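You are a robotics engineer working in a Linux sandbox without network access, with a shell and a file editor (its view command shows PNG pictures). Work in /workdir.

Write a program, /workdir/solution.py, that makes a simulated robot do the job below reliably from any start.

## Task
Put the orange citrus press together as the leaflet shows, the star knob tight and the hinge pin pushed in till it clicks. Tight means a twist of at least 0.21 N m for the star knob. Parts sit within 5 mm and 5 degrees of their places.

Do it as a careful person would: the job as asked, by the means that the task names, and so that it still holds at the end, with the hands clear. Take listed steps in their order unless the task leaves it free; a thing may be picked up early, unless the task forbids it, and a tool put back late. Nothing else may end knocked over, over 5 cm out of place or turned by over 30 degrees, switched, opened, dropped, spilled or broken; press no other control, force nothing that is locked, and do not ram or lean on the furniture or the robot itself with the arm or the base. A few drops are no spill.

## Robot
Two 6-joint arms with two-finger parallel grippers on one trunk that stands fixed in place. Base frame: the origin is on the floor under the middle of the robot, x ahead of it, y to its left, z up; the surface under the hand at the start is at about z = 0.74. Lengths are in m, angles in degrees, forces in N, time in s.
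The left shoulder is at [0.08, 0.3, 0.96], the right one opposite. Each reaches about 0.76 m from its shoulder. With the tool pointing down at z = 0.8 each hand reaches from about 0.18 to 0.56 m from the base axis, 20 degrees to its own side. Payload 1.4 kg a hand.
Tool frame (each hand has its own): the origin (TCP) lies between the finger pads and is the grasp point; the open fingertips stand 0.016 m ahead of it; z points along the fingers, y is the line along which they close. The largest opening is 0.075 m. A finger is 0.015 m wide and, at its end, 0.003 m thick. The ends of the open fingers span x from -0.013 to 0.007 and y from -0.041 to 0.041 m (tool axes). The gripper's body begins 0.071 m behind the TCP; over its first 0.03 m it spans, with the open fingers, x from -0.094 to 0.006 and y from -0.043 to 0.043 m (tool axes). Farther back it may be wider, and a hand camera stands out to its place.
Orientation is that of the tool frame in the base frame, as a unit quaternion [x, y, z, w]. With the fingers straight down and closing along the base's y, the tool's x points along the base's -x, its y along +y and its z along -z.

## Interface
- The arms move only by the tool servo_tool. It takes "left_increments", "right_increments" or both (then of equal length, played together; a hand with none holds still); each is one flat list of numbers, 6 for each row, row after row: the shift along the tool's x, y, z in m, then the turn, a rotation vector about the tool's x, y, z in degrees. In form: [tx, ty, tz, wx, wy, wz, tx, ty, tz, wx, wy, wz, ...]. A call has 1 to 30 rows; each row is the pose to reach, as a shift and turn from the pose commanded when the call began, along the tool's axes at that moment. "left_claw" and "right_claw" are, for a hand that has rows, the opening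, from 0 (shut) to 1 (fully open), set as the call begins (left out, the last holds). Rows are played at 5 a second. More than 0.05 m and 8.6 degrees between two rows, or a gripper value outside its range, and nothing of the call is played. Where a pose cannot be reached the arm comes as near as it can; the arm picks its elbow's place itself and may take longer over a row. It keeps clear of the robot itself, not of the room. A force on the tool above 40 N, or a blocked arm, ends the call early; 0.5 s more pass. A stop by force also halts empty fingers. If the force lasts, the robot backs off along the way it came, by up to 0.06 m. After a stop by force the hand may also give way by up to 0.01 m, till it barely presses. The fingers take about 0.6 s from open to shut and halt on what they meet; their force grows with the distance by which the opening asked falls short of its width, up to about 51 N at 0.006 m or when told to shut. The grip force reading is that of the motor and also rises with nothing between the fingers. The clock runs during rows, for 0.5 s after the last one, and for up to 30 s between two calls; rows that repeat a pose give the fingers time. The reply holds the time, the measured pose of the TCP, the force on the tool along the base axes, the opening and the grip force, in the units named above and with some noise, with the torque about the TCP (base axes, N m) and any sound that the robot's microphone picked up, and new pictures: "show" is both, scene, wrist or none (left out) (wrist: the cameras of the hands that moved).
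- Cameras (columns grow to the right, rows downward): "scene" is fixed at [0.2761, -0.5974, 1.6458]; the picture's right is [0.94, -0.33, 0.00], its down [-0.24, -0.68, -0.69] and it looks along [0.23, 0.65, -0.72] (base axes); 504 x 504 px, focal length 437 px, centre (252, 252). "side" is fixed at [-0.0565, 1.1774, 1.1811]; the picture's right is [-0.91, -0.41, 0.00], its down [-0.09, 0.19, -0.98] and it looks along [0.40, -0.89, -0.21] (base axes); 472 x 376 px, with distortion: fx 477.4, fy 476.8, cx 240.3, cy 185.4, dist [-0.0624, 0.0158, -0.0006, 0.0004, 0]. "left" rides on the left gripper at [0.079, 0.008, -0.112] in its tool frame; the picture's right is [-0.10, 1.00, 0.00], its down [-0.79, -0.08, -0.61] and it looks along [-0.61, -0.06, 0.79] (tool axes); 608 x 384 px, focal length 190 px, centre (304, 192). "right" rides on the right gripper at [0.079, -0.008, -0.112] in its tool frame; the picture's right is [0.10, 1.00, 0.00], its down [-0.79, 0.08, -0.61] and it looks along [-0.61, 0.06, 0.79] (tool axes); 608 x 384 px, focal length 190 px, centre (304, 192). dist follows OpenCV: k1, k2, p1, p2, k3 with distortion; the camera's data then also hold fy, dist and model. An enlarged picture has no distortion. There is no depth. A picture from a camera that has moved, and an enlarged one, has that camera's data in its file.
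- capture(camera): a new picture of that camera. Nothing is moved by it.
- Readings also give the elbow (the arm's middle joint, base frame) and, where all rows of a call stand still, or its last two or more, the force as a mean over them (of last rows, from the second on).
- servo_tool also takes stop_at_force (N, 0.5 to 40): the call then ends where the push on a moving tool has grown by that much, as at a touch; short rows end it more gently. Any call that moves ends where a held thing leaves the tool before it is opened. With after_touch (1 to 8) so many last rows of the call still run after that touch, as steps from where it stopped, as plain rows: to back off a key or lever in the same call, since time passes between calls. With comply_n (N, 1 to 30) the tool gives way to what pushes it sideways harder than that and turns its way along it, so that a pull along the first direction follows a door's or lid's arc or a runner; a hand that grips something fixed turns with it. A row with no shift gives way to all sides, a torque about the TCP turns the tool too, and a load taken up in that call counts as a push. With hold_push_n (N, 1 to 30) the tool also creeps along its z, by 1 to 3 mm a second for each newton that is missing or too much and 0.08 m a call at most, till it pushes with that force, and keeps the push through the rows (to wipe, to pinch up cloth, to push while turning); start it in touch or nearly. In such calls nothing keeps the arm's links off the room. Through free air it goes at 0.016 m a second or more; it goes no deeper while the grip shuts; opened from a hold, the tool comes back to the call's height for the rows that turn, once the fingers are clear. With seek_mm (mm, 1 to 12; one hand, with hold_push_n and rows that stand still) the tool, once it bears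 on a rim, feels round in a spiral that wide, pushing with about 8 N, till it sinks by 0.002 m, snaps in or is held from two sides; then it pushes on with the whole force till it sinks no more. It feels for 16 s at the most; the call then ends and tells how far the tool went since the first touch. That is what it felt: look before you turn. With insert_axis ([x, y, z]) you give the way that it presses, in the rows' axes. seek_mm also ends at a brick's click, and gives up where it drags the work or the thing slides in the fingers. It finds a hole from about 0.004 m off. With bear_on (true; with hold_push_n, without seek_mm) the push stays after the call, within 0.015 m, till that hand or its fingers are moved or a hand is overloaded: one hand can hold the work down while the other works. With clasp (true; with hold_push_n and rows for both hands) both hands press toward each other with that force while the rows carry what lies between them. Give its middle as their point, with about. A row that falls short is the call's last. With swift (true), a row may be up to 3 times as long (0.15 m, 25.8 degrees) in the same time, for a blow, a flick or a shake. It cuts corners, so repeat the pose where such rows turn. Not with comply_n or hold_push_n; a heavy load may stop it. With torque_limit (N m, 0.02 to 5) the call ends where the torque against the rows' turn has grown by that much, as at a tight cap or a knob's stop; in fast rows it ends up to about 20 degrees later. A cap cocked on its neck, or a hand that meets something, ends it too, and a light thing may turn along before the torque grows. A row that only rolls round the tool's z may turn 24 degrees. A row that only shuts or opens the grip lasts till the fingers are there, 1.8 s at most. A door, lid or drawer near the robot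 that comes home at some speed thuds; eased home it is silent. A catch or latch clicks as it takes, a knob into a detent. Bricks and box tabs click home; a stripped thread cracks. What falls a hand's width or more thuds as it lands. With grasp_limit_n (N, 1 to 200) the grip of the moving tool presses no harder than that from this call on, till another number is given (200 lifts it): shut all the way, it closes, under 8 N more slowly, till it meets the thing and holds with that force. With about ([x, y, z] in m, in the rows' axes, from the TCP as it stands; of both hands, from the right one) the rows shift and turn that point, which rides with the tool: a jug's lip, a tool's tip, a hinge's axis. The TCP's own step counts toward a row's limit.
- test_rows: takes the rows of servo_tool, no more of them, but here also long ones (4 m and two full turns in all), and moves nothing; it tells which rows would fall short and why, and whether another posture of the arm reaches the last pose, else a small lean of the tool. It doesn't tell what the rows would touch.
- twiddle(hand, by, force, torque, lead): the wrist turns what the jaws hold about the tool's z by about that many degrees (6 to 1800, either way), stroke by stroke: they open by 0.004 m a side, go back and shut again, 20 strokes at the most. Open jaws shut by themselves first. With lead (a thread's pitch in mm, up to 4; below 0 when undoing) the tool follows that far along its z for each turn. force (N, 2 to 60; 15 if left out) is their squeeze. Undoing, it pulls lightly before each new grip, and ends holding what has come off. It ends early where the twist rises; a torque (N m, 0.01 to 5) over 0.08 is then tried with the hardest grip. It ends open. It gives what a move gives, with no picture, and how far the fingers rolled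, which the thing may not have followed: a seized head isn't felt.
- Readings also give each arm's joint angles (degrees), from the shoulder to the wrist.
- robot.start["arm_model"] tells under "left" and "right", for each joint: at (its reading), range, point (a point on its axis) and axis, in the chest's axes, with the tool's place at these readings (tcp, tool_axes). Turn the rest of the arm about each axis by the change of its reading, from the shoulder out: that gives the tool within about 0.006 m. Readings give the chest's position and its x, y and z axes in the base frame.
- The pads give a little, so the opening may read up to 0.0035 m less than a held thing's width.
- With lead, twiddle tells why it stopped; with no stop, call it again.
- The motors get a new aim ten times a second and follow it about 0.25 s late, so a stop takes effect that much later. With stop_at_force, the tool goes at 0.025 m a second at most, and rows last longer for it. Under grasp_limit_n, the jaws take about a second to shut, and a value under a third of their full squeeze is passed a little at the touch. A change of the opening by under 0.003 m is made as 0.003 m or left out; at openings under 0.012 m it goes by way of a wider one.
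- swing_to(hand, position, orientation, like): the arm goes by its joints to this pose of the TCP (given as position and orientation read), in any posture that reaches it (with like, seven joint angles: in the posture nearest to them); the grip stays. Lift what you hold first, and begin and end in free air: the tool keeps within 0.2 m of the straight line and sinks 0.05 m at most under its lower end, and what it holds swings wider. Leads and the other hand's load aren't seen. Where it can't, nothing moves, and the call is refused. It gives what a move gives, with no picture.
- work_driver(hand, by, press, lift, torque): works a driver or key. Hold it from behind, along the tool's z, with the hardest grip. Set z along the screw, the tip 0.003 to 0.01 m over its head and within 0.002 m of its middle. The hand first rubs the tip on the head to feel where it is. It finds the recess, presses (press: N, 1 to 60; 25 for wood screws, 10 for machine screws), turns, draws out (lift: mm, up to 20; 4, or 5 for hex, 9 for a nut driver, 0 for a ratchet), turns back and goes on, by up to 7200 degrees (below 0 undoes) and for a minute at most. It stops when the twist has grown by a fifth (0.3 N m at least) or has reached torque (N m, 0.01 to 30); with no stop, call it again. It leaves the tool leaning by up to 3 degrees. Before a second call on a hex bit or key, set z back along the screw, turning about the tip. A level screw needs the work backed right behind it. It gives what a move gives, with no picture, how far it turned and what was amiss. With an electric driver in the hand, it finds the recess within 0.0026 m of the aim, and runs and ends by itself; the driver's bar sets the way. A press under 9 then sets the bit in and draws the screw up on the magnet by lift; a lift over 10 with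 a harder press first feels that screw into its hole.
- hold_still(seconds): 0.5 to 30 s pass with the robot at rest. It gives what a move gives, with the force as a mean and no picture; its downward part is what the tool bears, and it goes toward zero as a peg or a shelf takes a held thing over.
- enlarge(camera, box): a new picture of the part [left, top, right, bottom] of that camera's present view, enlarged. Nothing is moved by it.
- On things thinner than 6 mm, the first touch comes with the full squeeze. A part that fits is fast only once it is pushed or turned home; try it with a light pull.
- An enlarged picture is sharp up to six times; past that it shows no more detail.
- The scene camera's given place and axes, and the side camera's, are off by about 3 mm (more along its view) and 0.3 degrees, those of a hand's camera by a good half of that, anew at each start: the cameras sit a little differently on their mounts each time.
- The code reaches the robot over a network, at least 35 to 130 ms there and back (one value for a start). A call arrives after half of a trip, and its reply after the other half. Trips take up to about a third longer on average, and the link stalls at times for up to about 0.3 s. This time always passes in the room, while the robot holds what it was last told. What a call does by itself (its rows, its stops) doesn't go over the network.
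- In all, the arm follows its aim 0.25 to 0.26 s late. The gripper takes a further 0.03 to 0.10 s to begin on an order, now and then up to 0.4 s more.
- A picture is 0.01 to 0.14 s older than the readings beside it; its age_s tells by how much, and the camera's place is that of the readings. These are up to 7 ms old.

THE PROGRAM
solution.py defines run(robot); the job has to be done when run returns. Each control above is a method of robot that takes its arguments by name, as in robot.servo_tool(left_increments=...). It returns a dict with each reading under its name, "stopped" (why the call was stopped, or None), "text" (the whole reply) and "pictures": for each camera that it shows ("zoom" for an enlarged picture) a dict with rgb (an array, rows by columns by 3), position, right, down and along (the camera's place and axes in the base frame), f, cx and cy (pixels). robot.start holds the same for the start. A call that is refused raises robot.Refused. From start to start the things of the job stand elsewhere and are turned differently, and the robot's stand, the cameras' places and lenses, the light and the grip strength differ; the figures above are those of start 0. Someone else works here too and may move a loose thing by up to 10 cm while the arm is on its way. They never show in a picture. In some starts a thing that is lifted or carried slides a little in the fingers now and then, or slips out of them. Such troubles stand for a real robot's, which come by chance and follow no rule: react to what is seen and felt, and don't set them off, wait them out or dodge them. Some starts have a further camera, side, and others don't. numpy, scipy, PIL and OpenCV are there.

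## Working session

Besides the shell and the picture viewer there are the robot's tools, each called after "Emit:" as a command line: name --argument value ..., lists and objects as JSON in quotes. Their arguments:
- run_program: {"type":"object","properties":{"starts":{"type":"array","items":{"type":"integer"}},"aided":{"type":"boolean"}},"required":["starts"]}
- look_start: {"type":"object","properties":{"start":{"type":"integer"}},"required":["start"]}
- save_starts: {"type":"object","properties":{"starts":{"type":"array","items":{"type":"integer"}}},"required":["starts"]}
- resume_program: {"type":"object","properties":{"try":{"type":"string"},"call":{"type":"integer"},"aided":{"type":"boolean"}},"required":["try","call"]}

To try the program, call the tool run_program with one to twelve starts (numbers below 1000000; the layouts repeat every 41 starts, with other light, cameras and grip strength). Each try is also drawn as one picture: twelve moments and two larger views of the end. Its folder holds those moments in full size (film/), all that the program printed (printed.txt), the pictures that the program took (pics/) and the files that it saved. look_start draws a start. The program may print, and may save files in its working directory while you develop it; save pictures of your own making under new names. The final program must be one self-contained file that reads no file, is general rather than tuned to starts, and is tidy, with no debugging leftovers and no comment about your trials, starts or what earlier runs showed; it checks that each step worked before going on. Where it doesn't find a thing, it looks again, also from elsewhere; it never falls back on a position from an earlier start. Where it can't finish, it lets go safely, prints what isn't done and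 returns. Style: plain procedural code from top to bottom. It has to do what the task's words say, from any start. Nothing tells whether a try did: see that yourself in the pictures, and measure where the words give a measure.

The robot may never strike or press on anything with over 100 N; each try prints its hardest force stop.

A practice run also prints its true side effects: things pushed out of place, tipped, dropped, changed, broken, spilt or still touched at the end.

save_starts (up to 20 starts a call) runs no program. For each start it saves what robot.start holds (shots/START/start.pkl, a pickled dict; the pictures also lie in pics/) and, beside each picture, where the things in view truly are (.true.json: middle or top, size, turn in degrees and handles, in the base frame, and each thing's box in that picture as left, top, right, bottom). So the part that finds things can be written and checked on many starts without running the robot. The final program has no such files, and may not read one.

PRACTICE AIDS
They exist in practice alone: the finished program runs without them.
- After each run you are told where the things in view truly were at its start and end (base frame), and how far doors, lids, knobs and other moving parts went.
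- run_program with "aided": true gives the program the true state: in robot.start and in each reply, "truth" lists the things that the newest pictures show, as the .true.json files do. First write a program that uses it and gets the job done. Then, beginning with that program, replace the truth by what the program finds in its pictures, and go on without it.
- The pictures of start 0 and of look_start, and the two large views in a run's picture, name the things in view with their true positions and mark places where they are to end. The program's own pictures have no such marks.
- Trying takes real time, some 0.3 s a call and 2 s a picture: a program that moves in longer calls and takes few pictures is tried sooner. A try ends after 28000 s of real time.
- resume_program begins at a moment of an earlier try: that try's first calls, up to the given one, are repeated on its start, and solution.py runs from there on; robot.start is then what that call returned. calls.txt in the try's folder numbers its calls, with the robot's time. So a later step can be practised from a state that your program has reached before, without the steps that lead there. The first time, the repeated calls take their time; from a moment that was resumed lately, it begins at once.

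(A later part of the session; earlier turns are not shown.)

```bash
cd /workdir && cat src/e_world.py src/f_look.py src/g_search.py
```

```text
# ---------------------------------------------------------------- what is believed, and how firmly
# One Kalman filter holds the arms' joint errors, what else sets each hand off its reading, the cameras' mounts
# and the parts. Each pose is kept in the frame of what carries it: the room (None), a hand or the stand.

HANDS = ('left', 'right')
UNKNOWNS = [hand + what for hand in HANDS for what in (' joints', '', ' camera')] + ['scene camera', 'board', *PARTS]
SLOT = {name: slice(6 * k, 6 * k + 6) for k, name in enumerate(UNKNOWNS)}
world = {}


class Trouble(Exception):
    """Something went otherwise than planned; the step is to be begun again."""


def spread(metres, degrees):
    return np.diag(np.concatenate([np.broadcast_to(metres, 3), np.radians(np.broadcast_to(degrees, 3))]) ** 2)


def in_axes_of(T, covariance):
    R = np.kron(np.eye(2), T[:3, :3])
    return R.T @ covariance @ R


FLEX = spread(0.0014, 0.3)


def believe(name, value, covariance, on=None):
    P = world['P']
    P[SLOT[name]], P[:, SLOT[name]] = 0, 0
    P[SLOT[name], SLOT[name]] = covariance
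    world['value'][name], world['on'][name] = value, on


def doubt(name, covariance):
    world['P'][SLOT[name], SLOT[name]] += covariance


def forget(name):
    world['value'].pop(name, None)
    world['on'].pop(name, None)


def known(name):
    return name in world['value'] and (world['on'][name] != 'stand' or known('stand'))


def loose_parts():
    return [name for name in PARTS[1:] if known(name) and world['on'][name] is None]


def where(name, value=None):
    """The pose of a hand, camera or part in the base frame."""
    value = value or world['value']
    if name is None:
        return np.eye(4)
    if name in HANDS:
        return arm_pose(name, world['joints'][name] + np.degrees(value[name + ' joints'])) @ value[name]
    return where(world['on'][name], value) @ value[name]


def bearers(name):
    if name is None:
        return []
    return [name, name + ' joints'] if name in HANDS else [name] + bearers(world['on'][name])


def changed(name, value, x):
    return value + x if name.endswith('joints') else nudge(value, x)


def relation(frame, name):
    """The pose of a thing in a frame, and how it changes with each unknown."""
    T = inv(where(frame)) @ where(name)
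    H = np.zeros((6, len(world['P'])))
    for key in set(bearers(frame)) ^ set(bearers(name)):
        for k, x in enumerate(1e-4 * np.eye(6)):
            value = {**world['value'], key: changed(key, world['value'][key], x)}
            H[:, SLOT[key].start + k] = offset_of(T, inv(where(frame, value)) @ where(name, value)) / 1e-4
    return T, H


def absorb(H, S, offset, information):
    """Takes in that a relation, expected with covariance S, turned out to lie at this offset."""
    gain = np.linalg.solve(S, H @ world['P']).T
    x = gain @ offset
    P = world['P'] - gain @ (S - np.linalg.inv(np.linalg.inv(S) + information)) @ gain.T
    world['P'] = (P + P.T) / 2
    for name, value in world['value'].items():
        world['value'][name] = changed(name, value, x[SLOT[name]])


def insist(name, point, height, within):
    """Takes in that a point of a part is at this height."""
    T, H = relation(None, name)
    S = H @ world['P'] @ H.T
    g = np.concatenate([T[2, :3], np.cross(point, T[2, :3])])
    absorb(H, S, S @ g * (height - apply(T, point)[2]) / (g @ S @ g + within ** 2), np.outer(g, g) / within ** 2)


def relabel(name, turned):
    """Describes a part by another of the poses that look the same."""
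    R = np.kron(np.eye(2), turned[:3, :3])
    world['value'][name] = world['value'][name] @ turned
    world['P'][SLOT[name]] = R.T @ world['P'][SLOT[name]]
    world['P'][:, SLOT[name]] = world['P'][:, SLOT[name]] @ R


def note_reading(hand, reading):
    """Takes in where a hand reads. The farther its arm went, the less is known of its flex."""
    q = arm_joints(hand, reading)[0]
    went = np.linalg.norm(q - world['joints'].get(hand, q))
    world['reading'][hand], world['joints'][hand] = reading, q
    if went > 0.3:
        kept = np.exp(-went / 150)
        world['value'][hand] = blend(np.eye(4), world['value'][hand], kept)
        world['P'][SLOT[hand]] *= kept
        world['P'][:, SLOT[hand]] *= kept
        doubt(hand, (1 - kept ** 2) * FLEX)


def note(reply):
    world['reply'] = reply
    for hand in HANDS:
        note_reading(hand, pose(Rotation.from_quat(reply[hand + '_orientation']).as_matrix(), reply[hand + '_position']))
    return reply


def reading_for(hand, T):
    """The reading at which the hand truly is at T."""
    q = arm_joints(hand, T @ inv(world['value'][hand]))[0]
    return arm_pose(hand, q - np.degrees(world['value'][hand + ' joints']))


def opening(hand):
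    return world['reply'][hand + '_gripper_width']


def place_of(name):
    """Where a part belongs now, in the base frame."""
    return where(MATE[name]) @ inv(PLACE[MATE[name]]) @ PLACE[name]


def way_out(name):
    return -where('head')[:3, 1] if name == 'pin' else where('stand')[:3, 2]


def held_by(hand):
    return next((name for name in PARTS if world['on'].get(name) == hand), None)


def begin(robot):
    world.clear()
    world.update(robot=robot, P=np.zeros((6 * len(UNKNOWNS),) * 2), value={}, on={}, reading={}, joints={}, lens={},
                 aim={}, heard=0, fast=set(), drags=0, troubles=0, troubled=False, tried=[], far=AREA[1, 0])
    note(robot.start)
    world['aim'].update(world['reading'])
    for camera in ('scene',) + HANDS:
        view = as_view(robot.start['pictures'][camera])
        world['lens'][camera] = {key: view[key] for key in ('f', 'centre', 'size')}
        if camera == 'scene':
            believe('scene camera', view['camera'], spread((0.002, 0.002, 0.005), 0.25))
        else:
            believe(camera + ' joints', np.zeros(6), np.eye(6) * np.radians(1.3) ** 2)
            believe(camera, np.eye(4), FLEX)
            world['lens'][camera]['mount'] = mount = inv(world['reading'][camera]) @ view['camera']
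            believe(camera + ' camera', mount, spread(0.0011, 0.13), camera)


# ---------------------------------------------------------------- looking at things

def photograph(camera, points, margin=0.01):
    """An enlarged picture that takes in these points of the base frame, or None if they are out of view."""
    lens = world['lens'][camera]
    P = apply(inv(where(camera + ' camera')), points)
    P = P[P[:, 2] > 0.03]
    if not len(P):
        return None
    uv, pad = project(lens, P), margin * lens['f'] / P[:, 2:]
    low, high = np.maximum((uv - pad).min(0), 0), np.minimum((uv + pad).max(0), lens['size'])
    if (high - low < 4).any():
        return None
    half = lens['size'] * np.clip(((high - low) / lens['size']).max(), 1 / 6, 1) / 2
    middle = np.clip((low + high) / 2, half, lens['size'] - half)
    box = [int(round(v)) for v in (*(middle - half), *(middle + half))]
    return enlarged(camera, box)


def enlarged(camera, box):
    view = as_view(world['robot'].enlarge(camera=camera, box=box)['pictures']['zoom'])
    view['frame'] = camera + ' camera'
    if camera in HANDS:
        note_reading(camera, view['camera'] @ inv(world['lens'][camera]['mount']))
    return view


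def arm_links(hand, q):
    """Points along the arm's links, from the shoulder to the gripper's motor, for one or many postures."""
    az, a2, a3, pitch = np.radians([q[..., 0], q[..., 1], q[..., 1] + q[..., 2] - ELBOW_BEND, q[..., 1:4].sum(-1)])
    flat = np.stack([np.cos(az), np.sin(az), 0 * az], -1)
    points = [SHOULDER[hand] + SHOULDER_OUT * flat]
    for length, a, n in ((UPPER_ARM, a2, 4), (FOREARM, a3, 6), (WRIST_LINK, pitch, 2)):
        for _ in range(n):
            points.append(points[-1] + length / n * (np.sin(a)[..., None] * flat + np.cos(a)[..., None] * UP))
    return np.stack(points, -2)


def arm_bodies(hand):
    """An arm as meshes with their poses, for what it hides."""
    links = arm_links(hand, world['joints'][hand])[[0, 4, 10, 12]]
    solids = []
    for a, b in zip(links, links[1:]):
        along = Rotation.align_vectors([b - a], [UP])[0].as_matrix()
        length = 1000 * np.linalg.norm(b - a)
        solids.append(lathe([(48, -30), (48, length + 30)], HIDING, place=pose(along, a), n=6))
    return [(gripper_mesh(opening(hand)), where(hand)), (mesh(*solids), np.eye(4))]


def in_front(view, name):
    """The bodies that may hide a part or lie behind it, with their poses in the camera's frame."""
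    to_camera = inv(where(view['frame']))
    bodies = [(MESH[other], where(other)) for other in PARTS if other != name and known(other)]
    for hand in HANDS:
        bodies += arm_bodies(hand)[:1 if view['frame'].startswith(hand) else 2]
    own = project(view, apply(to_camera @ where(name), MESH[name]['V']))
    low, high = np.maximum(own.min(0) - 20, 0), np.minimum(own.max(0) + 20, view['size'])
    near = []
    for m, T in bodies:
        uv = project(view, apply(to_camera @ T, m['V']))
        if (uv.max(0) > low).all() and (uv.min(0) < high).all():
            near.append((m, to_camera @ T))
    return near


def colour_match(view, m, T, others):
    """The share of a mesh's visible surface that has its colour in the picture."""
    shape = template(view, m, T, others, patches=60)
    if shape is None:
        return 0.0
    patch = shape['first'] >= 24
    u, v = np.clip(project(view, apply(T, shape['points'][patch])), 0, view['size'] - 1).astype(int).T
    if 'colours' not in view:
        view['colours'] = np.array(colour_maps(view['layers']))
    return view['colours'][shape['first'][patch] - 24, v, u].mean()


def best_fit(view, name, slack=0.0):
    """The best of several fits of a part that may have shifted by the covariance slack.

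    Its score is the share of its edges that the picture bears out; its evidence also counts how much of it is
    seen and how far it is from where it was expected."""
    m, others = MESH[name], in_front(view, name)
    T0, H = relation(view['frame'], name)
    S = H @ world['P'] @ H.T + in_axes_of(T0, spread((0.00015, 0.00015, 0.003 * abs(T0[2, 3])), 0.15)) + slack
    size = np.sqrt(np.diag(S)[:3].max() + np.diag(S)[3:].max() * np.ptp(m['V']) ** 2 / 16)
    starts = [(T0, np.clip(2.5 * size, 0.002, 0.008))]
    if size > 0.0012:
        starts += [(T, min(2 * size, 0.004)) for T in likely_starts(view, m, T0, S, others, 3 if size < 0.004 else 6)]
    fits = []
    for start, reach in starts:
        T, information, score, length = fit_edges(view, m, T0, S, others, reach, start, 250)
        d = offset_of(T0, T)
        fits.append(dict(T=T, H=H, S=S, offset=d, information=information, score=score, length=length,
                         surprise=0.5 * d @ np.linalg.solve(S, d), slack=slack))
    weight = min(np.median([f['length'] for f in fits]), 0.6) / 0.004
    for f in fits:
        f['evidence'] = min(weight, f['length'] / 0.003) * (f['score'] - 0.15) - f['surprise']
    best = max(fits, key=lambda f: f['evidence'])
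    best['colour'] = colour_match(view, m, best['T'], others)
    return best


def convincing(fit):
    return fit['score'] > 0.3 and fit['evidence'] > 4 and fit['colour'] > 0.55


def learn(name, fit):
    doubt(name, fit['slack'])
    absorb(fit['H'], fit['S'], fit['offset'], fit['information'])


def measure(view, name, unless=None):
    """Fits a part to a picture and learns from it. With unless, the part may have shifted by that covariance."""
    if view is None or not known(name):
        return False
    fit = best_fit(view, name)
    if unless is not None:
        loose = best_fit(view, name, unless)
        if convincing(loose) and (not convincing(fit) or loose['evidence'] > fit['evidence'] + 4):
            fit = loose
    if convincing(fit):
        learn(name, fit)
    return convincing(fit)


def corners(name):
    return apply(where(name), MESH[name]['shell'])


# ---------------------------------------------------------------- searching

PLAN_PIXEL = 0.0014
AREA = np.array([(0.15, -0.52), (0.76, 0.46)])
TEMPLATES = {}


def plan_view(views, area):
    """Pictures from one camera, joined and redrawn as if it looked straight down on the table."""
    eye = where(views[0]['frame'])
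    size = np.ceil((area[1] - area[0])[::-1] / PLAN_PIXEL).astype(int)
    plan = dict(camera=pose(np.array([[0, -1, 0], [-1, 0, 0], [0, 0, -1.0]]), eye[:3, 3]), size=size,
                f=(eye[2, 3] - BOARD_TOP) / PLAN_PIXEL, centre=(area[1] - eye[:2, 3])[::-1] / PLAN_PIXEL)
    u, v = np.meshgrid(np.arange(size[0]), np.arange(size[1]))
    P = apply(inv(eye), np.stack([area[1, 0] - PLAN_PIXEL * v, area[1, 1] - PLAN_PIXEL * u, BOARD_TOP + 0 * u], -1))
    total, weight = np.zeros((*u.shape, 3), np.float32), np.zeros(u.shape, np.float32)
    for view in views:
        uv = project(view, P).astype(np.float32)
        inside = np.clip(np.minimum(uv, view['size'] - 1 - uv).min(-1), 0, 15) * (P[..., 2] > 0.02)
        blur = max(0.3, 0.3 * PLAN_PIXEL * view['f'] / np.median(P[..., 2].clip(0.1)))
        total += inside[..., None] * cv2.remap(cv2.GaussianBlur(view['rgb'], (0, 0), blur), uv, None, cv2.INTER_CUBIC)
        weight += inside
    plan['seen'] = weight > 0
    rgb = total / np.maximum(weight, 1e-3)[..., None]
    rgb[~plan['seen']] = np.median(rgb[plan['seen']], 0) if plan['seen'].any() else 0
    plan.update(rgb=rgb, layers=layers_of(rgb, 0.6), area=area)
    plan['lens'], plan['maps'] = resampled(plan, 1, 150)
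    return plan


def template_from(name, rest, azimuth, elevation):
    """The template of a part that lies in a given way, for a direction of view."""
    key = name, rest, round(azimuth / 15) % 24, round(elevation / 12)
    if key not in TEMPLATES:
        eye = turn('z', 15 * key[2]) @ turn('y', -90 - 12 * key[3]) @ shift(0, 0, -0.7)
        m = MESH.get(name + ' base', MESH[name])
        TEMPLATES[key] = template(dict(f=1000, centre=np.zeros(2)), m, inv(eye) @ rest_pose(name, rest), clip=False)
    return TEMPLATES[key]


def candidates(plan, name, rests, count):
    """The poses on the table at which a part's templates match a plan view best."""
    eye, to_camera = plan['camera'][:3, 3], inv(plan['camera'])
    tile = min(0.14 * (eye[2] - TABLE), 0.11)
    radius = np.ptp(MESH[name]['V'], axis=0)[:2].max() / 2
    colour = dict(knob=BLACK, pin=BLACK, funnel=STEEL, cone=STEEL, board=GREY).get(name, ORANGE)
    hint = cv2.blur(plan['maps'][24 + colour, 150:-150, 150:-150] * plan['seen'], (6, 6)) > 170
    near_hint = cv2.distanceTransform(np.uint8(~hint), cv2.DIST_L2, 3) * PLAN_PIXEL
    found = []
    for rest in rests:
        lie = rest_pose(name, rest)
        height = min(apply(lie, MESH[name]['V'])[:, 2].max(), 0.07) / 2 * (name != 'stand')
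        period = 360 / len(SYMMETRY[name]) if rest in ((0, 0), (180, 0)) and name != 'pin' else 360
        period = 180 if name == 'board' else period
        yaws = np.arange(0, period, 15 if name == 'funnel' else 4 if name == 'cone' and period < 360 else 0.36 / radius)
        yaws -= 90 * (name == 'board')
        level = TABLE if name in ('stand', 'board') else BOARD_TOP
        turned = np.array([turn('z', yaw) @ lie for yaw in yaws])
        for x in np.arange(plan['area'][0, 0] + tile / 2, plan['area'][1, 0], tile):
            for y in np.arange(plan['area'][0, 1] + tile / 2, plan['area'][1, 1], tile):
                u, v = np.clip(project(plan, apply(to_camera, [x, y, level + height])), 0, plan['size'] - 1).astype(int)
                sight = eye - (x, y, level)
                elevation = np.degrees(np.arcsin(unit(sight)[2]))
                if near_hint[v, u] > 0.7 * (tile + radius) or elevation < 22:
                    continue
                azimuth = np.degrees(np.arctan2(sight[1], sight[0]))
                shapes = [template_from(name, rest, azimuth - yaw, elevation) for yaw in yaws]
                poses = moved(turned, (x, y, level))
                pixel = PLAN_PIXEL * (eye[2] - level - height) / (eye[2] - BOARD_TOP)
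                scores, steps = match(plan['lens'], plan['maps'], shapes, to_camera @ poses, tile / 2 / pixel, 2)
                for _ in range(2):
                    k, v, u = np.unravel_index(scores.argmax(), scores.shape)
                    found.append((scores[k, v, u] - 0.02 * (rest != (0, 0)), moved(poses[k], -pixel * np.array([steps[v], steps[u], 0]))))
                    scores[k, max(v - 3, 0):v + 4, max(u - 3, 0):u + 4] = 0
    found.sort(key=lambda f: -f[0])
    best = []
    for score, T in found:
        if len(best) == count:
            break
        if name not in ('stand', 'board') and not over_board(middle_of(name, T)):
            T = moved(T, (TABLE - BOARD_TOP) * (T[:3, 3] - eye) / (T[2, 3] - eye[2]))
        alike = [np.linalg.norm(middle_of(name, T) - middle_of(name, B)) < 0.012
                 and min(gap(T @ turned, B)[1] for turned in SYMMETRY[name]) < 18 for B in best]
        if not any(alike) and not overlaps(name, T):
            best.append(T)
    return best


def overlaps(name, T):
    """Whether a part at T would take up the room of another one."""
    if name == 'board':
        return False
    near = obstacles(name).query(apply(T, MESH[name]['shell']), distance_upper_bound=0.005)[0]
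    return np.isfinite(near).mean() > 0.12


def resting(name, T, metres=0.004, degrees=5):
    """How surely a part is at T, given that it lies there."""
    if name in ('stand', 'board'):
        return in_axes_of(T, spread((metres, metres, 0.0005), (0.15, 0.15, degrees / 2)))
    feet = apply(T, MESH[name]['shell'])
    on_board = over_board(feet[feet[:, 2] < feet[:, 2].min() + 0.012], -0.005)
    level = known('board') and on_board.all() and (tilt_of(T) < 4 or tilt_of(T) > 176)
    tip = 6 if not level else 1.5
    rolled = spread(0, (0, 0, 12 * (name == 'knob')))
    return rolled + in_axes_of(T, spread((metres, metres, 0.0015 if level else 0.004), (tip, tip, degrees)))


def close_up(camera, name, views):
    """An enlarged picture of where a part is believed to be: one of these views if it will do, else a new one."""
    for view in views:
        uv = project(view, apply(inv(where(view['frame'])), corners(name)))
        if (uv > 10).all() and (uv < view['size'] - 10).all():
            return view
    view = photograph(camera, corners(name), 0.025)
    views += [view] if view else []
    return view


def find(camera, plan, name, rests, least):
    """Looks closely at the places in a plan view where a part may be, and takes the best if it is convincing."""
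    views, best = [], None
    for T in candidates(plan, name, rests, 7):
        if best and best['worth'] > least + 0.15 and np.linalg.norm(middle_of(name, T) - middle_of(name, best['guess'])) > 0.06:
            continue
        believe(name, T, resting(name, T))
        view = close_up(camera, name, views)
        fit = best_fit(view, name) if view else None
        if fit and convincing(fit):
            whole = outline(view, MESH[name], fit['T'], clip=False)
            seen = min(1.0, 1.5 * fit['length'] / (whole['length'] @ whole['weight']))
            fit.update(guess=T, worth=seen * fit['score'] * fit['colour'] - 0.004 * fit['surprise'])
            best = fit if best is None or fit['worth'] > best['worth'] else best
    forget(name)
    if best and best['worth'] > least:
        believe(name, best['guess'], resting(name, best['guess']))
        learn(name, best)
        if name not in ('stand', 'board'):
            rest_on_floor(name)
    return known(name)


def rest_on_floor(name):
    P = apply(where(name), SURFACE[name])
    floor = np.where(over_board(P, -0.003), BOARD_TOP, TABLE)
    k = (P[:, 2] - floor).argmin()
    insist(name, SURFACE[name][k], floor[k], 0.002)


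def middle_of(name, T):
    return apply(T, (MESH[name]['V'].min(0) + MESH[name]['V'].max(0)) / 2)
```

```bash
cd /workdir && cat src/h_plan.py src/i_move.py
```

```text
# ---------------------------------------------------------------- room to move

SLAB_FRONT, SLAB_MIDDLE, SLAB_HALF = 0.165, 0.82, 0.037  # The slab that bears the arms.


def obstacles(*without):
    """The surfaces of all parts that are neither held nor named."""
    points = [apply(where(name), SURFACE[name]) for name in PARTS
              if known(name) and name not in without and world['on'][name] not in HANDS]
    return cKDTree(np.vstack(points + [[0, 0, 0]]))


def over_board(points, margin=0.0):
    if not known('board'):
        return np.ones(np.shape(points)[:-1], bool)
    local = apply(inv(where('board')), points)
    return (np.abs(local[..., :2]) < MESH['board']['V'].max(0)[:2] + margin).all(-1)


def floor_at(points):
    return np.where(over_board(points), BOARD_TOP, TABLE)


def fixed_gaps(P):
    """How far points are from the table, the board and the robot's trunk."""
    trunk = np.hypot(np.maximum(P[..., 0] - SLAB_FRONT, 0), np.maximum(np.abs(P[..., 2] - SLAB_MIDDLE) - SLAB_HALF, 0))
    posts = np.hypot(np.hypot(P[..., 0] - 0.06, np.abs(P[..., 1]) - 0.3), np.maximum(P[..., 2] - 1.0, 0)) - 0.065
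    return np.minimum(P[..., 2] - np.where(over_board(P, 0.004), BOARD_TOP, TABLE), np.minimum(trunk, posts))


def clutter_height(P):
    """How high things that are not looked at may stand around the board and the stand's strip of table."""
    if not known('board') or not known('stand'):
        return np.where(P[..., 0] > 0.2, 0.97, TABLE)
    x, y = P[..., 0], P[..., 1] - where('board')[1, 3]
    height = np.where((y < -0.21) | (y > 0.39), 0.78, TABLE)
    height = np.where((y > 0.48) & (x > 0.2), 0.95, height)
    return np.maximum(height, TABLE + np.minimum(2 * (x - world['far']), 0.3))


def gripper_at(tools, width):
    points, side, margin = GRIPPER
    across = np.reshape(width, (-1, 1, 1)) / 2 * side[:, None] * tools[:, None, :3, 1]
    return carried(tools, points) + across, margin


def gaps(hand, tools, width, tree, load=None, far=0.02, passing=False):
    """For each tool pose, the least gap (up to far) between the arm, with its load, and anything else.

    The fingers keep off unseen clutter only in passing."""
    def least(P, margin, wary):
        near = np.minimum(tree.query(P, distance_upper_bound=far + np.max(margin))[0], fixed_gaps(P))
        return (np.minimum(near, np.where(wary, P[..., 2] - clutter_height(P), far + 1)) - margin).min(1)

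    motor = carried(tools, np.array([(-0.044, 0, -0.1), (-0.044, 0, -0.14)]))
    links = np.concatenate([arm_links(hand, arm_joints(hand, tools)[0])[:, 4:], motor], 1)
    found = np.minimum(least(*gripper_at(tools, width), passing | (GRIPPER[1] == 0)), least(links, 0.048, True))
    if load is not None:
        found = np.minimum(found, least(carried(tools, load), 0.001, passing))
    return np.minimum(found, far)


def room(hand, tools):
    """Degrees left to the nearest joint limit, allowing for the joints' errors."""
    q = arm_joints(hand, tools)[0]
    return np.minimum(arm_joints(hand, tools)[1], joint_room(q - np.degrees(world['value'][hand + ' joints'])))


# ---------------------------------------------------------------- grasps

def pinch(point, width, leans, depths=(2, 5, 8), about=('z', 0), fitting=(), middle=-3.0, cost=0.0):
    """Grasps across a point of a part (mm), closing along its y turned by about, leaning by each of leans.

    A positive lean lowers the hand's camera. The leans in fitting are those at which the part may be fitted."""
    grasps = []
    for lean in leans:
        for depth in depths:
            x = middle + 5 * np.sin(np.radians(lean))
            T = shift(*np.array(point) / 1000) @ turn(*about) @ turn('y', 180 - lean) @ shift(-x / 1000, 0, -depth / 1000)
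            grasps.append(dict(T=T, width=width / 1000, fits=lean in fitting,
                               cost=cost + 0.06 * depth + 0.5 * (wrap(lean, 180) / 60) ** 2))
    return grasps


def straddle(frame, width, leans, low, top, fitting=(), cost=0.0):
    """Grasps of a wall that runs along a frame's x: the fingers reach down to low (mm), centred below its top."""
    grasps = []
    for lean in leans:
        P = GRIPPER[0][GRIPPER[1] == 1] @ rot('y', 180 - lean).T
        rise = low / 1000 - P[:, 2].min()
        x = P[P[:, 2] + rise < top / 1000, 0]
        grasps.append(dict(T=frame @ shift(-(x.min() + x.max()) / 2, 0, rise) @ turn('y', 180 - lean),
                           width=width / 1000, fits=lean in fitting, cost=cost + 0.4 + 0.5 * (lean / 60) ** 2))
    return grasps


def grasps_of(name):
    """The grasps of a part in which the open fingers are clear of it."""
    every, some, flipped = range(-180, 180, 15), range(-60, 61, 10), ('z', 180)
    if name == 'stand':
        grasps = [g for k in range(4)
                  for g in pinch((0, 0, 180), 19.6, range(-30, 51, 10), (2,), ('z', 90 * k), cost=3.0 * (k % 2))]
    elif name == 'ring':
        grasps = (pinch((29, 0, 21.5), 13.6, (0,), (8,), fitting=(0,)) + pinch((30, 0, 21.5), 13.6, (4,), (8,), fitting=(4,))
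                  + pinch((-2, 0, 20), 33, every, (2, 8)) + pinch((-2, 0, 20), 33, every, (2, 8), flipped))
        for a in range(-135, 136, 45):
            for side in (90, -90):
                wall = shift(0.085) @ turn('z', a) @ shift(0.044) @ turn('z', side)
                grasps += straddle(wall, 11, some, 2.5, 11.6, range(31) if abs(a) == 90 else (), 0.3)
    elif name == 'funnel':
        leans = range(-40, 71, 5)
        grasps = [g for side in (0.0445, -0.0445) for g in straddle(shift(0, side), 5, leans, 38, 50, leans)]
        grasps += pinch((0, 0, 4.5), 31.2, range(90, 271, 15), (6, 10), cost=0.3)
    elif name == 'cone':
        grasps = straddle(np.eye(4), 49, range(-45, 61, 5), 4.8, 14, range(-30, 51))
        for about in (('z', 0), flipped):
            grasps += [dict(g, T=turn('x', 90) @ g['T']) for g in pinch((0, 1.5, 37), 1.5, some, (11,), about, cost=0.5)]
    elif name == 'head':
        grasps = (pinch((-1, 0, 21), 33, range(-180, 180, 10), (2, 6), fitting=(0, 10, 20, 30))
                  + pinch((-1, 0, 21), 33, every, (2, 6), flipped))
        for side in (90, -90):
            grasps += pinch((-1, 0, 18), 36, every, (2, 6), ('x', side), cost=0.2)
    elif name == 'knob':
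        grasps = pinch((0, 0, 15), 30, (0,), (4,), fitting=(0,), middle=0.0, cost=-0.2)
        level = np.degrees(np.arctan2(where(name)[2, 1], where(name)[2, 0])) % 60
        for a in (0, 30, level)[:2 + (tilt_of(where(name)) % 160 > 20)]:
            grasps += pinch((0, 0, 15), 30 + 1.5 * (a > 0), range(-180, 180, 10), (4, 8, 12), ('z', a), cost=0.1 * (a > 0))
        grasps += straddle(shift(0, 0, 0.023) @ turn('z', 30) @ turn('y', 180), 31.5, range(-50, 51, 10), 2.5, 12.8)
        for a in (90, -90):
            grasps += pinch((0, 0, 11.5), 23, (0, 20, 40), (4,), ('x', a), cost=0.6)
    elif name == 'lever':
        grasps = pinch((75, 0, 0), 11.2, range(-90, 91, 10), (4,), fitting=(0, 10, 20))
        for about in (('z', 0), flipped):
            grasps += pinch((108, 0, 0), 11.2, every, (4,), about, cost=0.2)
        for a in range(0, 360, 15):
            grasps += pinch((144, 0, 0), 21, range(-45, 46, 15), (4, 8), ('x', a), cost=0.6)
        grasps += [dict(g, T=shift(0.144) @ turn('z', 180) @ shift(-0.144) @ g['T']) for g in grasps[-336:]]
    else:
        grasps = (pinch((-14, 0, 0), 22, some, (8.5, 10.5), flipped, (-10, 0))
                  + pinch((-11, 0, 0), 22, range(-90, 91, 10), (8.5, 10.5)))
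    tools, widths = np.array([g['T'] for g in grasps]), np.array([open_for(g) for g in grasps])
    tree, clear = cKDTree(SURFACE[name]), np.ones(len(grasps), bool)
    for width in (widths, widths - 0.008):
        P, margin = gripper_at(tools, width)
        clear &= (tree.query(P, distance_upper_bound=0.02)[0] - margin).min(1) > 0.0017
    return [g for g, ok in zip(grasps, clear) if ok]


def open_for(grasp):
    return min(grasp['width'] + 0.02, 0.075)


def stand_off(name):
    """From a grasp to where the hand waits before it and goes after it."""
    return shift(-0.04, 0, -0.005) if name == 'stand' else shift(0, 0, -0.03 if name == 'knob' else -0.045)


# ---------------------------------------------------------------- which hand takes a part, how, and where to

LIFT = 0.03


def hold_costs(hand, name, poses, grasps, tree, entry=None, least_gap=0.0009, least_room=1.5):
    """For each pose of a part and each grasp: its cost (inf if it can't be done) and the best symmetric turn."""
    turned = SYMMETRY[name][None] @ np.array([g['T'] for g in grasps])[:, None]
    width = np.array([open_for(g) for g in grasps]) - 0.008 * (entry is not None)
    along = LIFT * UP if entry is None else entry

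    def stages(k):
        tools = poses[k[0]] @ turned[k[1:]]
        return np.stack([tools, tools @ stand_off(name), moved(tools, along / 2), moved(tools, along)])

    heights = np.einsum('pi,gtij->pgtj', poses[:, 2], turned)
    ok = (heights[..., :3] @ GRIPPER_TIPS.T).min(-1) + heights[..., 3] > TABLE
    ok &= np.array([entry is None or g['fits'] for g in grasps])[:, None]
    strain, cost, k = np.full(ok.shape, np.inf), np.full(ok.shape, np.inf), np.nonzero(ok)
    spare = room(hand, stages(k)).min(0)
    strain[k] = np.where(spare > least_room, 2 * np.exp(-np.abs(spare) / 5) + np.exp(-np.abs(spare) / 30), np.inf)
    # A round part's turns are checked for collisions from the handiest on, as long as one could be better.
    for turns in np.moveaxis(np.argsort(strain, -1)[..., :6], -1, 0):
        best_yet = cost.min(-1) - 0.15 * (len(poses) > 1)
        left = np.nonzero(np.take_along_axis(strain, turns[..., None], -1)[..., 0] < best_yet)
        for n in range(0, len(left[0]), 400):
            k = tuple(index[n:n + 400] for index in (*left, turns[left]))
            cost[k] = strain[k]
            for stage in range(2 if entry is None else 4):
                gap_left = gaps(hand, stages(k)[stage], width[k[1]], tree, far=0.008)
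                touching = np.maximum(0.0009 - gap_left, 0) * 1500 + 3 * (gap_left < 0.0009)
                cost[k] += np.where(gap_left > least_gap, 0.5 * (1 - gap_left / 0.008) ** 2 + touching, np.inf)
                k = tuple(index[gap_left > least_gap] for index in k)
    return cost.min(-1) + [g['cost'] for g in grasps], cost.argmin(-1)


def board_spots(name, rests, count, seed=0):
    """Poses, drawn at random, in which a part would lie wholly on the board."""
    dice, spots = np.random.default_rng(seed), []
    while len(spots) < count:
        at = apply(where('board'), [*np.sin(dice.uniform(-1.4, 1.4, 2)) * (0.135, 0.165), 0])
        T = shift(*at[:2], BOARD_TOP) @ turn('z', dice.uniform(0, 360)) @ rest_pose(name, rests[len(spots) % len(rests)])
        P = apply(T, MESH[name]['shell'])
        if over_board(P[P[:, 2] < BOARD_TOP + 0.008], -0.004).all():
            spots.append(T)
    return np.array(spots)


def crowds(tree, name, spots):
    """At which of these poses a part would come too near to the points of a tree."""
    return np.isfinite(tree.query(carried(spots, MESH[name]['shell']), distance_upper_bound=0.012)[0]).any(1)


def free_spots(name, rests, count):
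    spots = board_spots(name, rests, count)
    return spots[~crowds(obstacles(name), name, spots)]


def release_costs(name, grasps):
    """What it costs to put down a part that is held by one grasp with the hand posed as for another.

    Only the knob may be let go a little aslant; it rights itself."""
    G, width = np.array([g['T'] for g in grasps]), np.array([g['width'] for g in grasps])
    angle = np.degrees(np.arccos(np.clip(G[:, :3, 2] @ G[:, :3, 2].T, -1, 1)))
    alike = (G[:, :3, 1] @ G[:, :3, 1].T > 0.999) & (angle < 21) & (width[:, None] == width) & (name == 'knob')
    return np.where(np.eye(len(G), dtype=bool), 0, np.where(alike, 0.05 + (angle / 25) ** 2, np.inf))


def cheapest_way(name, ignored=(), keep_clear=None):
    """The first carry of the cheapest chain of carries to a part's place, or with keep_clear only out of that room.

    The chain may take up the room of the ignored parts. Gives None if there is none."""
    grasps, tree = grasps_of(name), obstacles(name, *ignored)
    count, release = len(grasps), release_costs(name, grasps)

    def costs(poses, **options):
        found = [hold_costs(hand, name, poses, grasps, tree, **options) for hand in HANDS]
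        return np.hstack([f[0] for f in found]), np.hstack([f[1] for f in found])

    def tool(T, k, turns):
        return T @ SYMMETRY[name][turns[k]] @ grasps[k % count]['T']

    (first,), (first_turns,) = costs(where(name)[None], least_gap=-0.002)
    for tried_name, tried_hand, T in world['tried']:
        if tried_name == name:
            like = [np.exp(-gap(T, g['T'])[1] / 20 - gap(T, g['T'])[0] / 0.03) for g in grasps]
            first.reshape(2, -1)[HANDS.index(tried_hand)] += 0.7 * np.array(like)
    last = costs(place_of(name)[None], entry=ENTRY[name] * way_out(name))[0][0] if keep_clear is None else first + np.inf
    total, k, spot, tools = (first + last).min(), (first + last).argmin(), None, []
    spots, takes, turns, puts = [], [], [], []
    for seed, effort in enumerate((1, 3, 6, 6, 6, 6)):
        if total < (5 if seed < 2 else np.inf) or np.isinf(first).all():
            break
        upright_only = seed == 0 and tilt_of(where(name)) < 45
        more = board_spots(name, [(0, 0)] if upright_only else STEADY[name], effort * max(80, 30000 // count // len(SYMMETRY[name])), seed)
        more = more[~crowds(tree, name, more) & (keep_clear is None or ~crowds(keep_clear, name, more))]
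        for T, take, turned in zip(more, *costs(more)):
            if np.isfinite(take).any():
                take += sum(1.5 * crowds(cKDTree(corners(part)), name, T[None])[0] for part in ignored)
                spots, takes, turns = spots + [T], takes + [take], turns + [turned]
                puts.append((take.reshape(2, 1, -1) + release).min(-1).ravel())
        if not spots:
            continue
        # What is left to do with the part in each grasp, and with the part lying at each spot.
        holding = last
        for _ in range(5):
            lying_there = (takes + holding).min(1) if keep_clear is None else np.zeros(len(spots))
            by_spot = np.array(puts) + lying_there[:, None] + 2
            holding = np.minimum(last, by_spot.min(0))
        if (first + by_spot).min() < total:
            s, k = np.unravel_index((first + by_spot).argmin(), by_spot.shape)
            put = k - k % count + (takes[s].reshape(2, -1)[k // count] + release[k % count]).argmin()
            tools = [tool(spots[s], j, turns[s]) for j in (put, (takes[s] + holding).argmin())]
            total, spot = (first + by_spot).min(), spots[s] @ SYMMETRY[name][turns[s][put]]
    if np.isinf(total):
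        return None
    tools = np.array(tools + [tool(where(name), k, first_turns)])
    taken = gripper_at(np.vstack([tools, tools @ stand_off(name)]), 0.06)[0].reshape(-1, 3)
    way = dict(name=name, hand=HANDS[k // count], grasp=grasps[k % count], turn=first_turns[k], spot=spot, cost=total)
    if spot is not None:
        way['release'] = tools[0] @ inv(way['grasp']['T'])
        taken = np.vstack([taken, apply(spot, SURFACE[name])])
    return dict(way, room=cKDTree(taken))


def choose_carry(name, keep_clear=None):
    """The next carry toward a part's place: of that part, or else of one that is in its way."""
    way = cheapest_way(name, keep_clear=keep_clear)
    if way is None and keep_clear is None:
        others = [part for part in loose_parts() if part != name]
        wanted = cheapest_way(name, others)
        for part in others if wanted else ():
            if way is None and crowds(wanted['room'], part, where(part)[None])[0]:
                way = cheapest_way(part, keep_clear=wanted['room'])
    if way is None:
        raise Trouble('no hand can take the ' + TITLE[name] + ' and bring it on')
    relabel(way['name'], SYMMETRY[way['name']][way['turn']])
    return way


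def holding_costs(hand, name, poses, entry=None):
    """What it costs the hand to bring the part that it holds to each of these poses."""
    grasp = dict(T=inv(world['value'][name]), width=opening(hand), fits=True, cost=0.0)
    return hold_costs(hand, name, poses, [grasp], obstacles(), entry, least_gap=-0.001, least_room=0)[0][:, 0]


def handiest(hand, name, T, entry):
    """Of the poses that look like T, the one to which the hand best brings the part that it holds."""
    poses = T @ SYMMETRY[name]
    tools = poses @ inv(world['value'][name])
    tree, worth = obstacles(), np.inf
    for stage in (tools, moved(tools, entry), tools @ stand_off(name)):
        clear = gaps(hand, stage, opening(hand) + 0.01, tree, far=0.012)
        worth = np.minimum(worth, np.minimum(room(hand, stage), 30) - 3000 * (0.012 - clear))
    return poses[worth.argmax()]


# ---------------------------------------------------------------- the stand's own place

STAND_MIDDLE = shift(0.058)
STRIP = (0.2, 0.392)  # The free strip of table, along the board's y.


def upright(T):
    """The stand set squarely on the table where the middle of its foot is."""
    return shift(*(T @ STAND_MIDDLE)[:2, 3], TABLE) @ turn('z', yaw_of(T)) @ inv(STAND_MIDDLE)


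def stand_path(start, by):
    """Upright poses in which the stand turns by that angle and comes near the robot, keeping to its strip."""
    board, middle = where('board'), (start @ STAND_MIDDLE)[:3, 3]
    front = apply(board, [-0.15, 0.1, 0])[0]
    goal = np.clip(middle[0], *(np.clip(front, (0.25, 0.29), 0.345) + STAND_MIDDLE[0, 3]))
    beside, path = apply(inv(board), middle)[1], [upright(start)]
    for s in np.linspace(0, 1, int(max(abs(goal - middle[0]) / 0.02, abs(by) / 12)) + 3)[1:]:
        turned = turn('z', yaw_of(start) + s * by) @ inv(STAND_MIDDLE)
        half = (apply(turned, MESH['stand base']['V']) @ board[:3, 1]).max()
        beside += np.clip(max(min(beside, STRIP[1] - half), STRIP[0] + half) - beside, -0.008, 0.008)
        x = middle[0] + s * (goal - middle[0])
        path.append(shift(x, (beside - apply(inv(board), [x, 0, TABLE])[1]) / board[1, 1], TABLE) @ turned)


def stand_carry(start, yaw, grasps):
    """The cheapest way for the left hand to slide the stand to that yaw: its cost, the grasp and the path."""
    best = (np.inf, None, None)
    short = wrap(yaw - yaw_of(start))
    for by in (short, short - np.copysign(360, short)):
        path = stand_path(start, by)
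        tools = path[:, None] @ np.array([g['T'] for g in grasps])
        roll = arm_joints('left', tools)[0][..., 5]
        spare = np.minimum(room('left', tools).min(0), room('left', tools[[0, -1]] @ stand_off('stand')).min(0))
        spare -= 1000 * (np.abs(np.diff(roll, axis=0)).max(0) > 90)
        cost = np.where(spare > 2.5, 2 * np.exp(-np.maximum(spare, 0) / 5) + [g['cost'] for g in grasps], np.inf)
        if cost.min() + abs(by) / 200 < best[0]:
            best = (cost.min() + abs(by) / 200, grasps[cost.argmin()], path)
    return best


def choose_stand_carry():
    """The first carry of the cheapest way to turn the stand's pad away from the robot: its grasp and its path."""
    grasps = grasps_of('stand')
    best = stand_carry(where('stand'), 0, grasps)
    for yaw in range(-165, 181, 15):
        cost, grasp, path = stand_carry(where('stand'), yaw, grasps)
        if grasp:
            cost += 1.5 + min(stand_carry(path[-1], 0, grasps)[0], 10 + abs(yaw) / 10)
        if cost < best[0]:
            best = (cost, grasp, path)
    if not best[1]:
        raise Trouble('the stand is out of reach')
    return best[1:]


def stand_is_handy():
    distance, angle = gap(where('stand') @ STAND_MIDDLE, stand_path(where('stand'), 0)[-1] @ STAND_MIDDLE)
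    return distance < 0.014 and abs(yaw_of(where('stand'))) < 20


# ---------------------------------------------------------------- moving

PARKED = {'left': np.array([125.0, -10, 110, 75, 0, 0]), 'right': np.array([-125.0, -10, 110, 75, 0, 0])}


def servo(hand, readings, width=None, onward=False, **options):
    """One call: the hand goes through these readings, counted from where it reads now.

    With onward they count from where it was last sent instead, so that a push or a load is not made up for."""
    steps = inv(world['aim' if onward else 'reading'][hand]) @ np.array(readings)
    options[hand + '_increments'] = [float(v) for D in steps for v in (*D[:3, 3], *rotvec(D))]
    if width is not None:
        options[hand + '_claw'] = float(np.clip(width / 0.075, 0, 1))
    reply = note(world['robot'].servo_tool(**options))
    world['aim'][hand] = world['reading'][hand] if reply['stopped'] else readings[-1]
    world['heard'] += any(sound in reply.get('heard', '') for sound in ('click', 'snap'))
    return reply


def follow(hand, path, pace=1.0, width=None, onward=False, **options):
    """Goes through a list of true poses, easing in and out. At pace 1 a row is 35 mm or 7 degrees at most.

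    Tells whether it got to the end without a stop."""
    path = [world['aim' if onward else 'reading'][hand]] + [reading_for(hand, T) for T in path]
    along = np.cumsum([0] + [max(np.array(gap(A, B)) / (0.035, 7)) / pace + 1e-9 for A, B in zip(path, path[1:])])
    count = int(np.ceil(along[-1] + min(2, along[-1])))
    marks = np.cumsum(np.minimum(1, np.minimum(np.arange(1, count + 1), np.arange(count, 0, -1)) / 2.5))
    marks = np.interp(marks / marks[-1] * along[-1], along, np.arange(len(path)))
    rows = [blend(path[k], path[k + 1], s - k) for s in marks for k in [min(int(s), len(path) - 2)]]
    for k, some in enumerate(np.array_split(rows, int(max(len(rows) / 30.01, along[-1] * pace / 25)) + 1)):
        if servo(hand, some, width, onward or k > 0, **options)['stopped']:
            return False
    return True


def glide(hand, T, pace=0.4, width=None, **options):
    return follow(hand, [blend(where(hand), T, s) for s in (0.25, 0.5, 0.75, 1)], pace, width, **options)


def settle(hand, T, within=0.0008, times=4):
    """Corrects the hand's pose, since the soft joints come to rest a little off."""
    for _ in range(times):
        distance, angle = gap(where(hand), T)
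        if distance < within and angle < 800 * within:
            break
        glide(hand, blend(where(hand), T, 1 if distance > 0.003 else 0.75), 0.3)


def relax(hand):
    """Sends the hand to where it is, so that it stops pushing."""
    follow(hand, [where(hand)], 0.2, onward=True)


def grip(hand, width, force=200):
    for _ in range(2):
        servo(hand, [world['aim'][hand]] * 3, width, onward=True, grasp_limit_n=force)
        if width == 0 or abs(opening(hand) - width) < 0.004:
            break
    return opening(hand)


def load_of(hand):
    name = held_by(hand)
    return None if name is None else apply(world['value'][name], MESH[name]['shell'])


def find_path(hand, goal, width):
    """Tool poses to the goal, straight in the joints or by way of higher postures, that keep clear of everything."""
    tree, load = obstacles(), load_of(hand)
    start, end = arm_joints(hand, np.array([where(hand), goal]))[0]
    at_ends = gaps(hand, np.array([where(hand), goal]), width, tree, load, passing=True) - 0.002
    dice = np.random.default_rng(0)
    ways = [[start, end]]
    for size in np.repeat(np.geomspace(4, 45, 12), 30):
        vias = []
        for s in ([dice.uniform(0, 1)], [dice.uniform(0, 0.25), dice.uniform(0.75, 1)])[dice.integers(2)]:
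            q = start + s * (end - start) + size * dice.normal(size=6) * (0.4, 0.3, 0.3, 0.5, 0.3, 0.3)
            q += size * dice.uniform(0, 1) * np.array([0, -1, 0, 1, 0, 0])
            vias.append(np.clip(q, JOINT_LOW + (4, 40, 20, 4, 4, 4), JOINT_HIGH - (4, 4, 25, 4, 4, 4)))
        ways.append([start, *vias, end])
    best, best_lack = None, np.inf
    for way in ways:
        q = np.vstack([np.linspace(a, b, int(np.abs((b - a) * (1, 1, 1, 0.6, 0.6, 0.5)).max() / 2) + 2)[1:]
                       for a, b in zip(way, way[1:])])
        tools = np.array([arm_pose(hand, x) for x in q])
        went = np.cumsum(np.linalg.norm(np.diff(tools[:, :3, 3], axis=0, prepend=where(hand)[None, :3, 3]), axis=1))
        wanted = np.minimum(0.02, np.minimum(at_ends[0] + 0.15 * went, at_ends[1] + 0.15 * (went[-1] - went)))
        for some in (slice(None, None, 5), slice(None)):
            lack = (wanted[some] - gaps(hand, tools[some], width, tree, load, passing=True)).max()
            if lack >= best_lack:
                break
        else:
            best, best_lack = tools, lack
            if lack <= 0:
                break
    return best if best_lack < 0.008 else None


def travel(hand, goal, width=None):
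    """Brings the hand to a pose through free air."""
    path = find_path(hand, goal, max(opening(hand), width or 0))
    if path is None:
        raise Trouble('there is no clear way for the ' + hand + ' arm')
    if not follow(hand, path, 0.8 if held_by(hand) else 1.0, width):
        raise Trouble('the ' + hand + ' arm was stopped on its way')


def rise(hand, by):
    """Goes up by that much, or as far as the arm reaches."""
    poses = moved([where(hand)] * 9, np.linspace(0, by, 9)[:, None] * UP)
    spare = room(hand, poses)
    glide(hand, poses[np.cumprod(spare > min(spare[0], 1.0) - 1).sum() - 1])


def is_parked(hand):
    return abs(world['joints'][hand][0] - PARKED[hand][0]) < 10


def park(hand):
    """Swings an idle arm out of the other's way and out of the scene camera's view."""
    if not is_parked(hand):
        travel(hand, arm_pose(hand, PARKED[hand]))


def other(hand):
    return HANDS[1 - HANDS.index(hand)]
```

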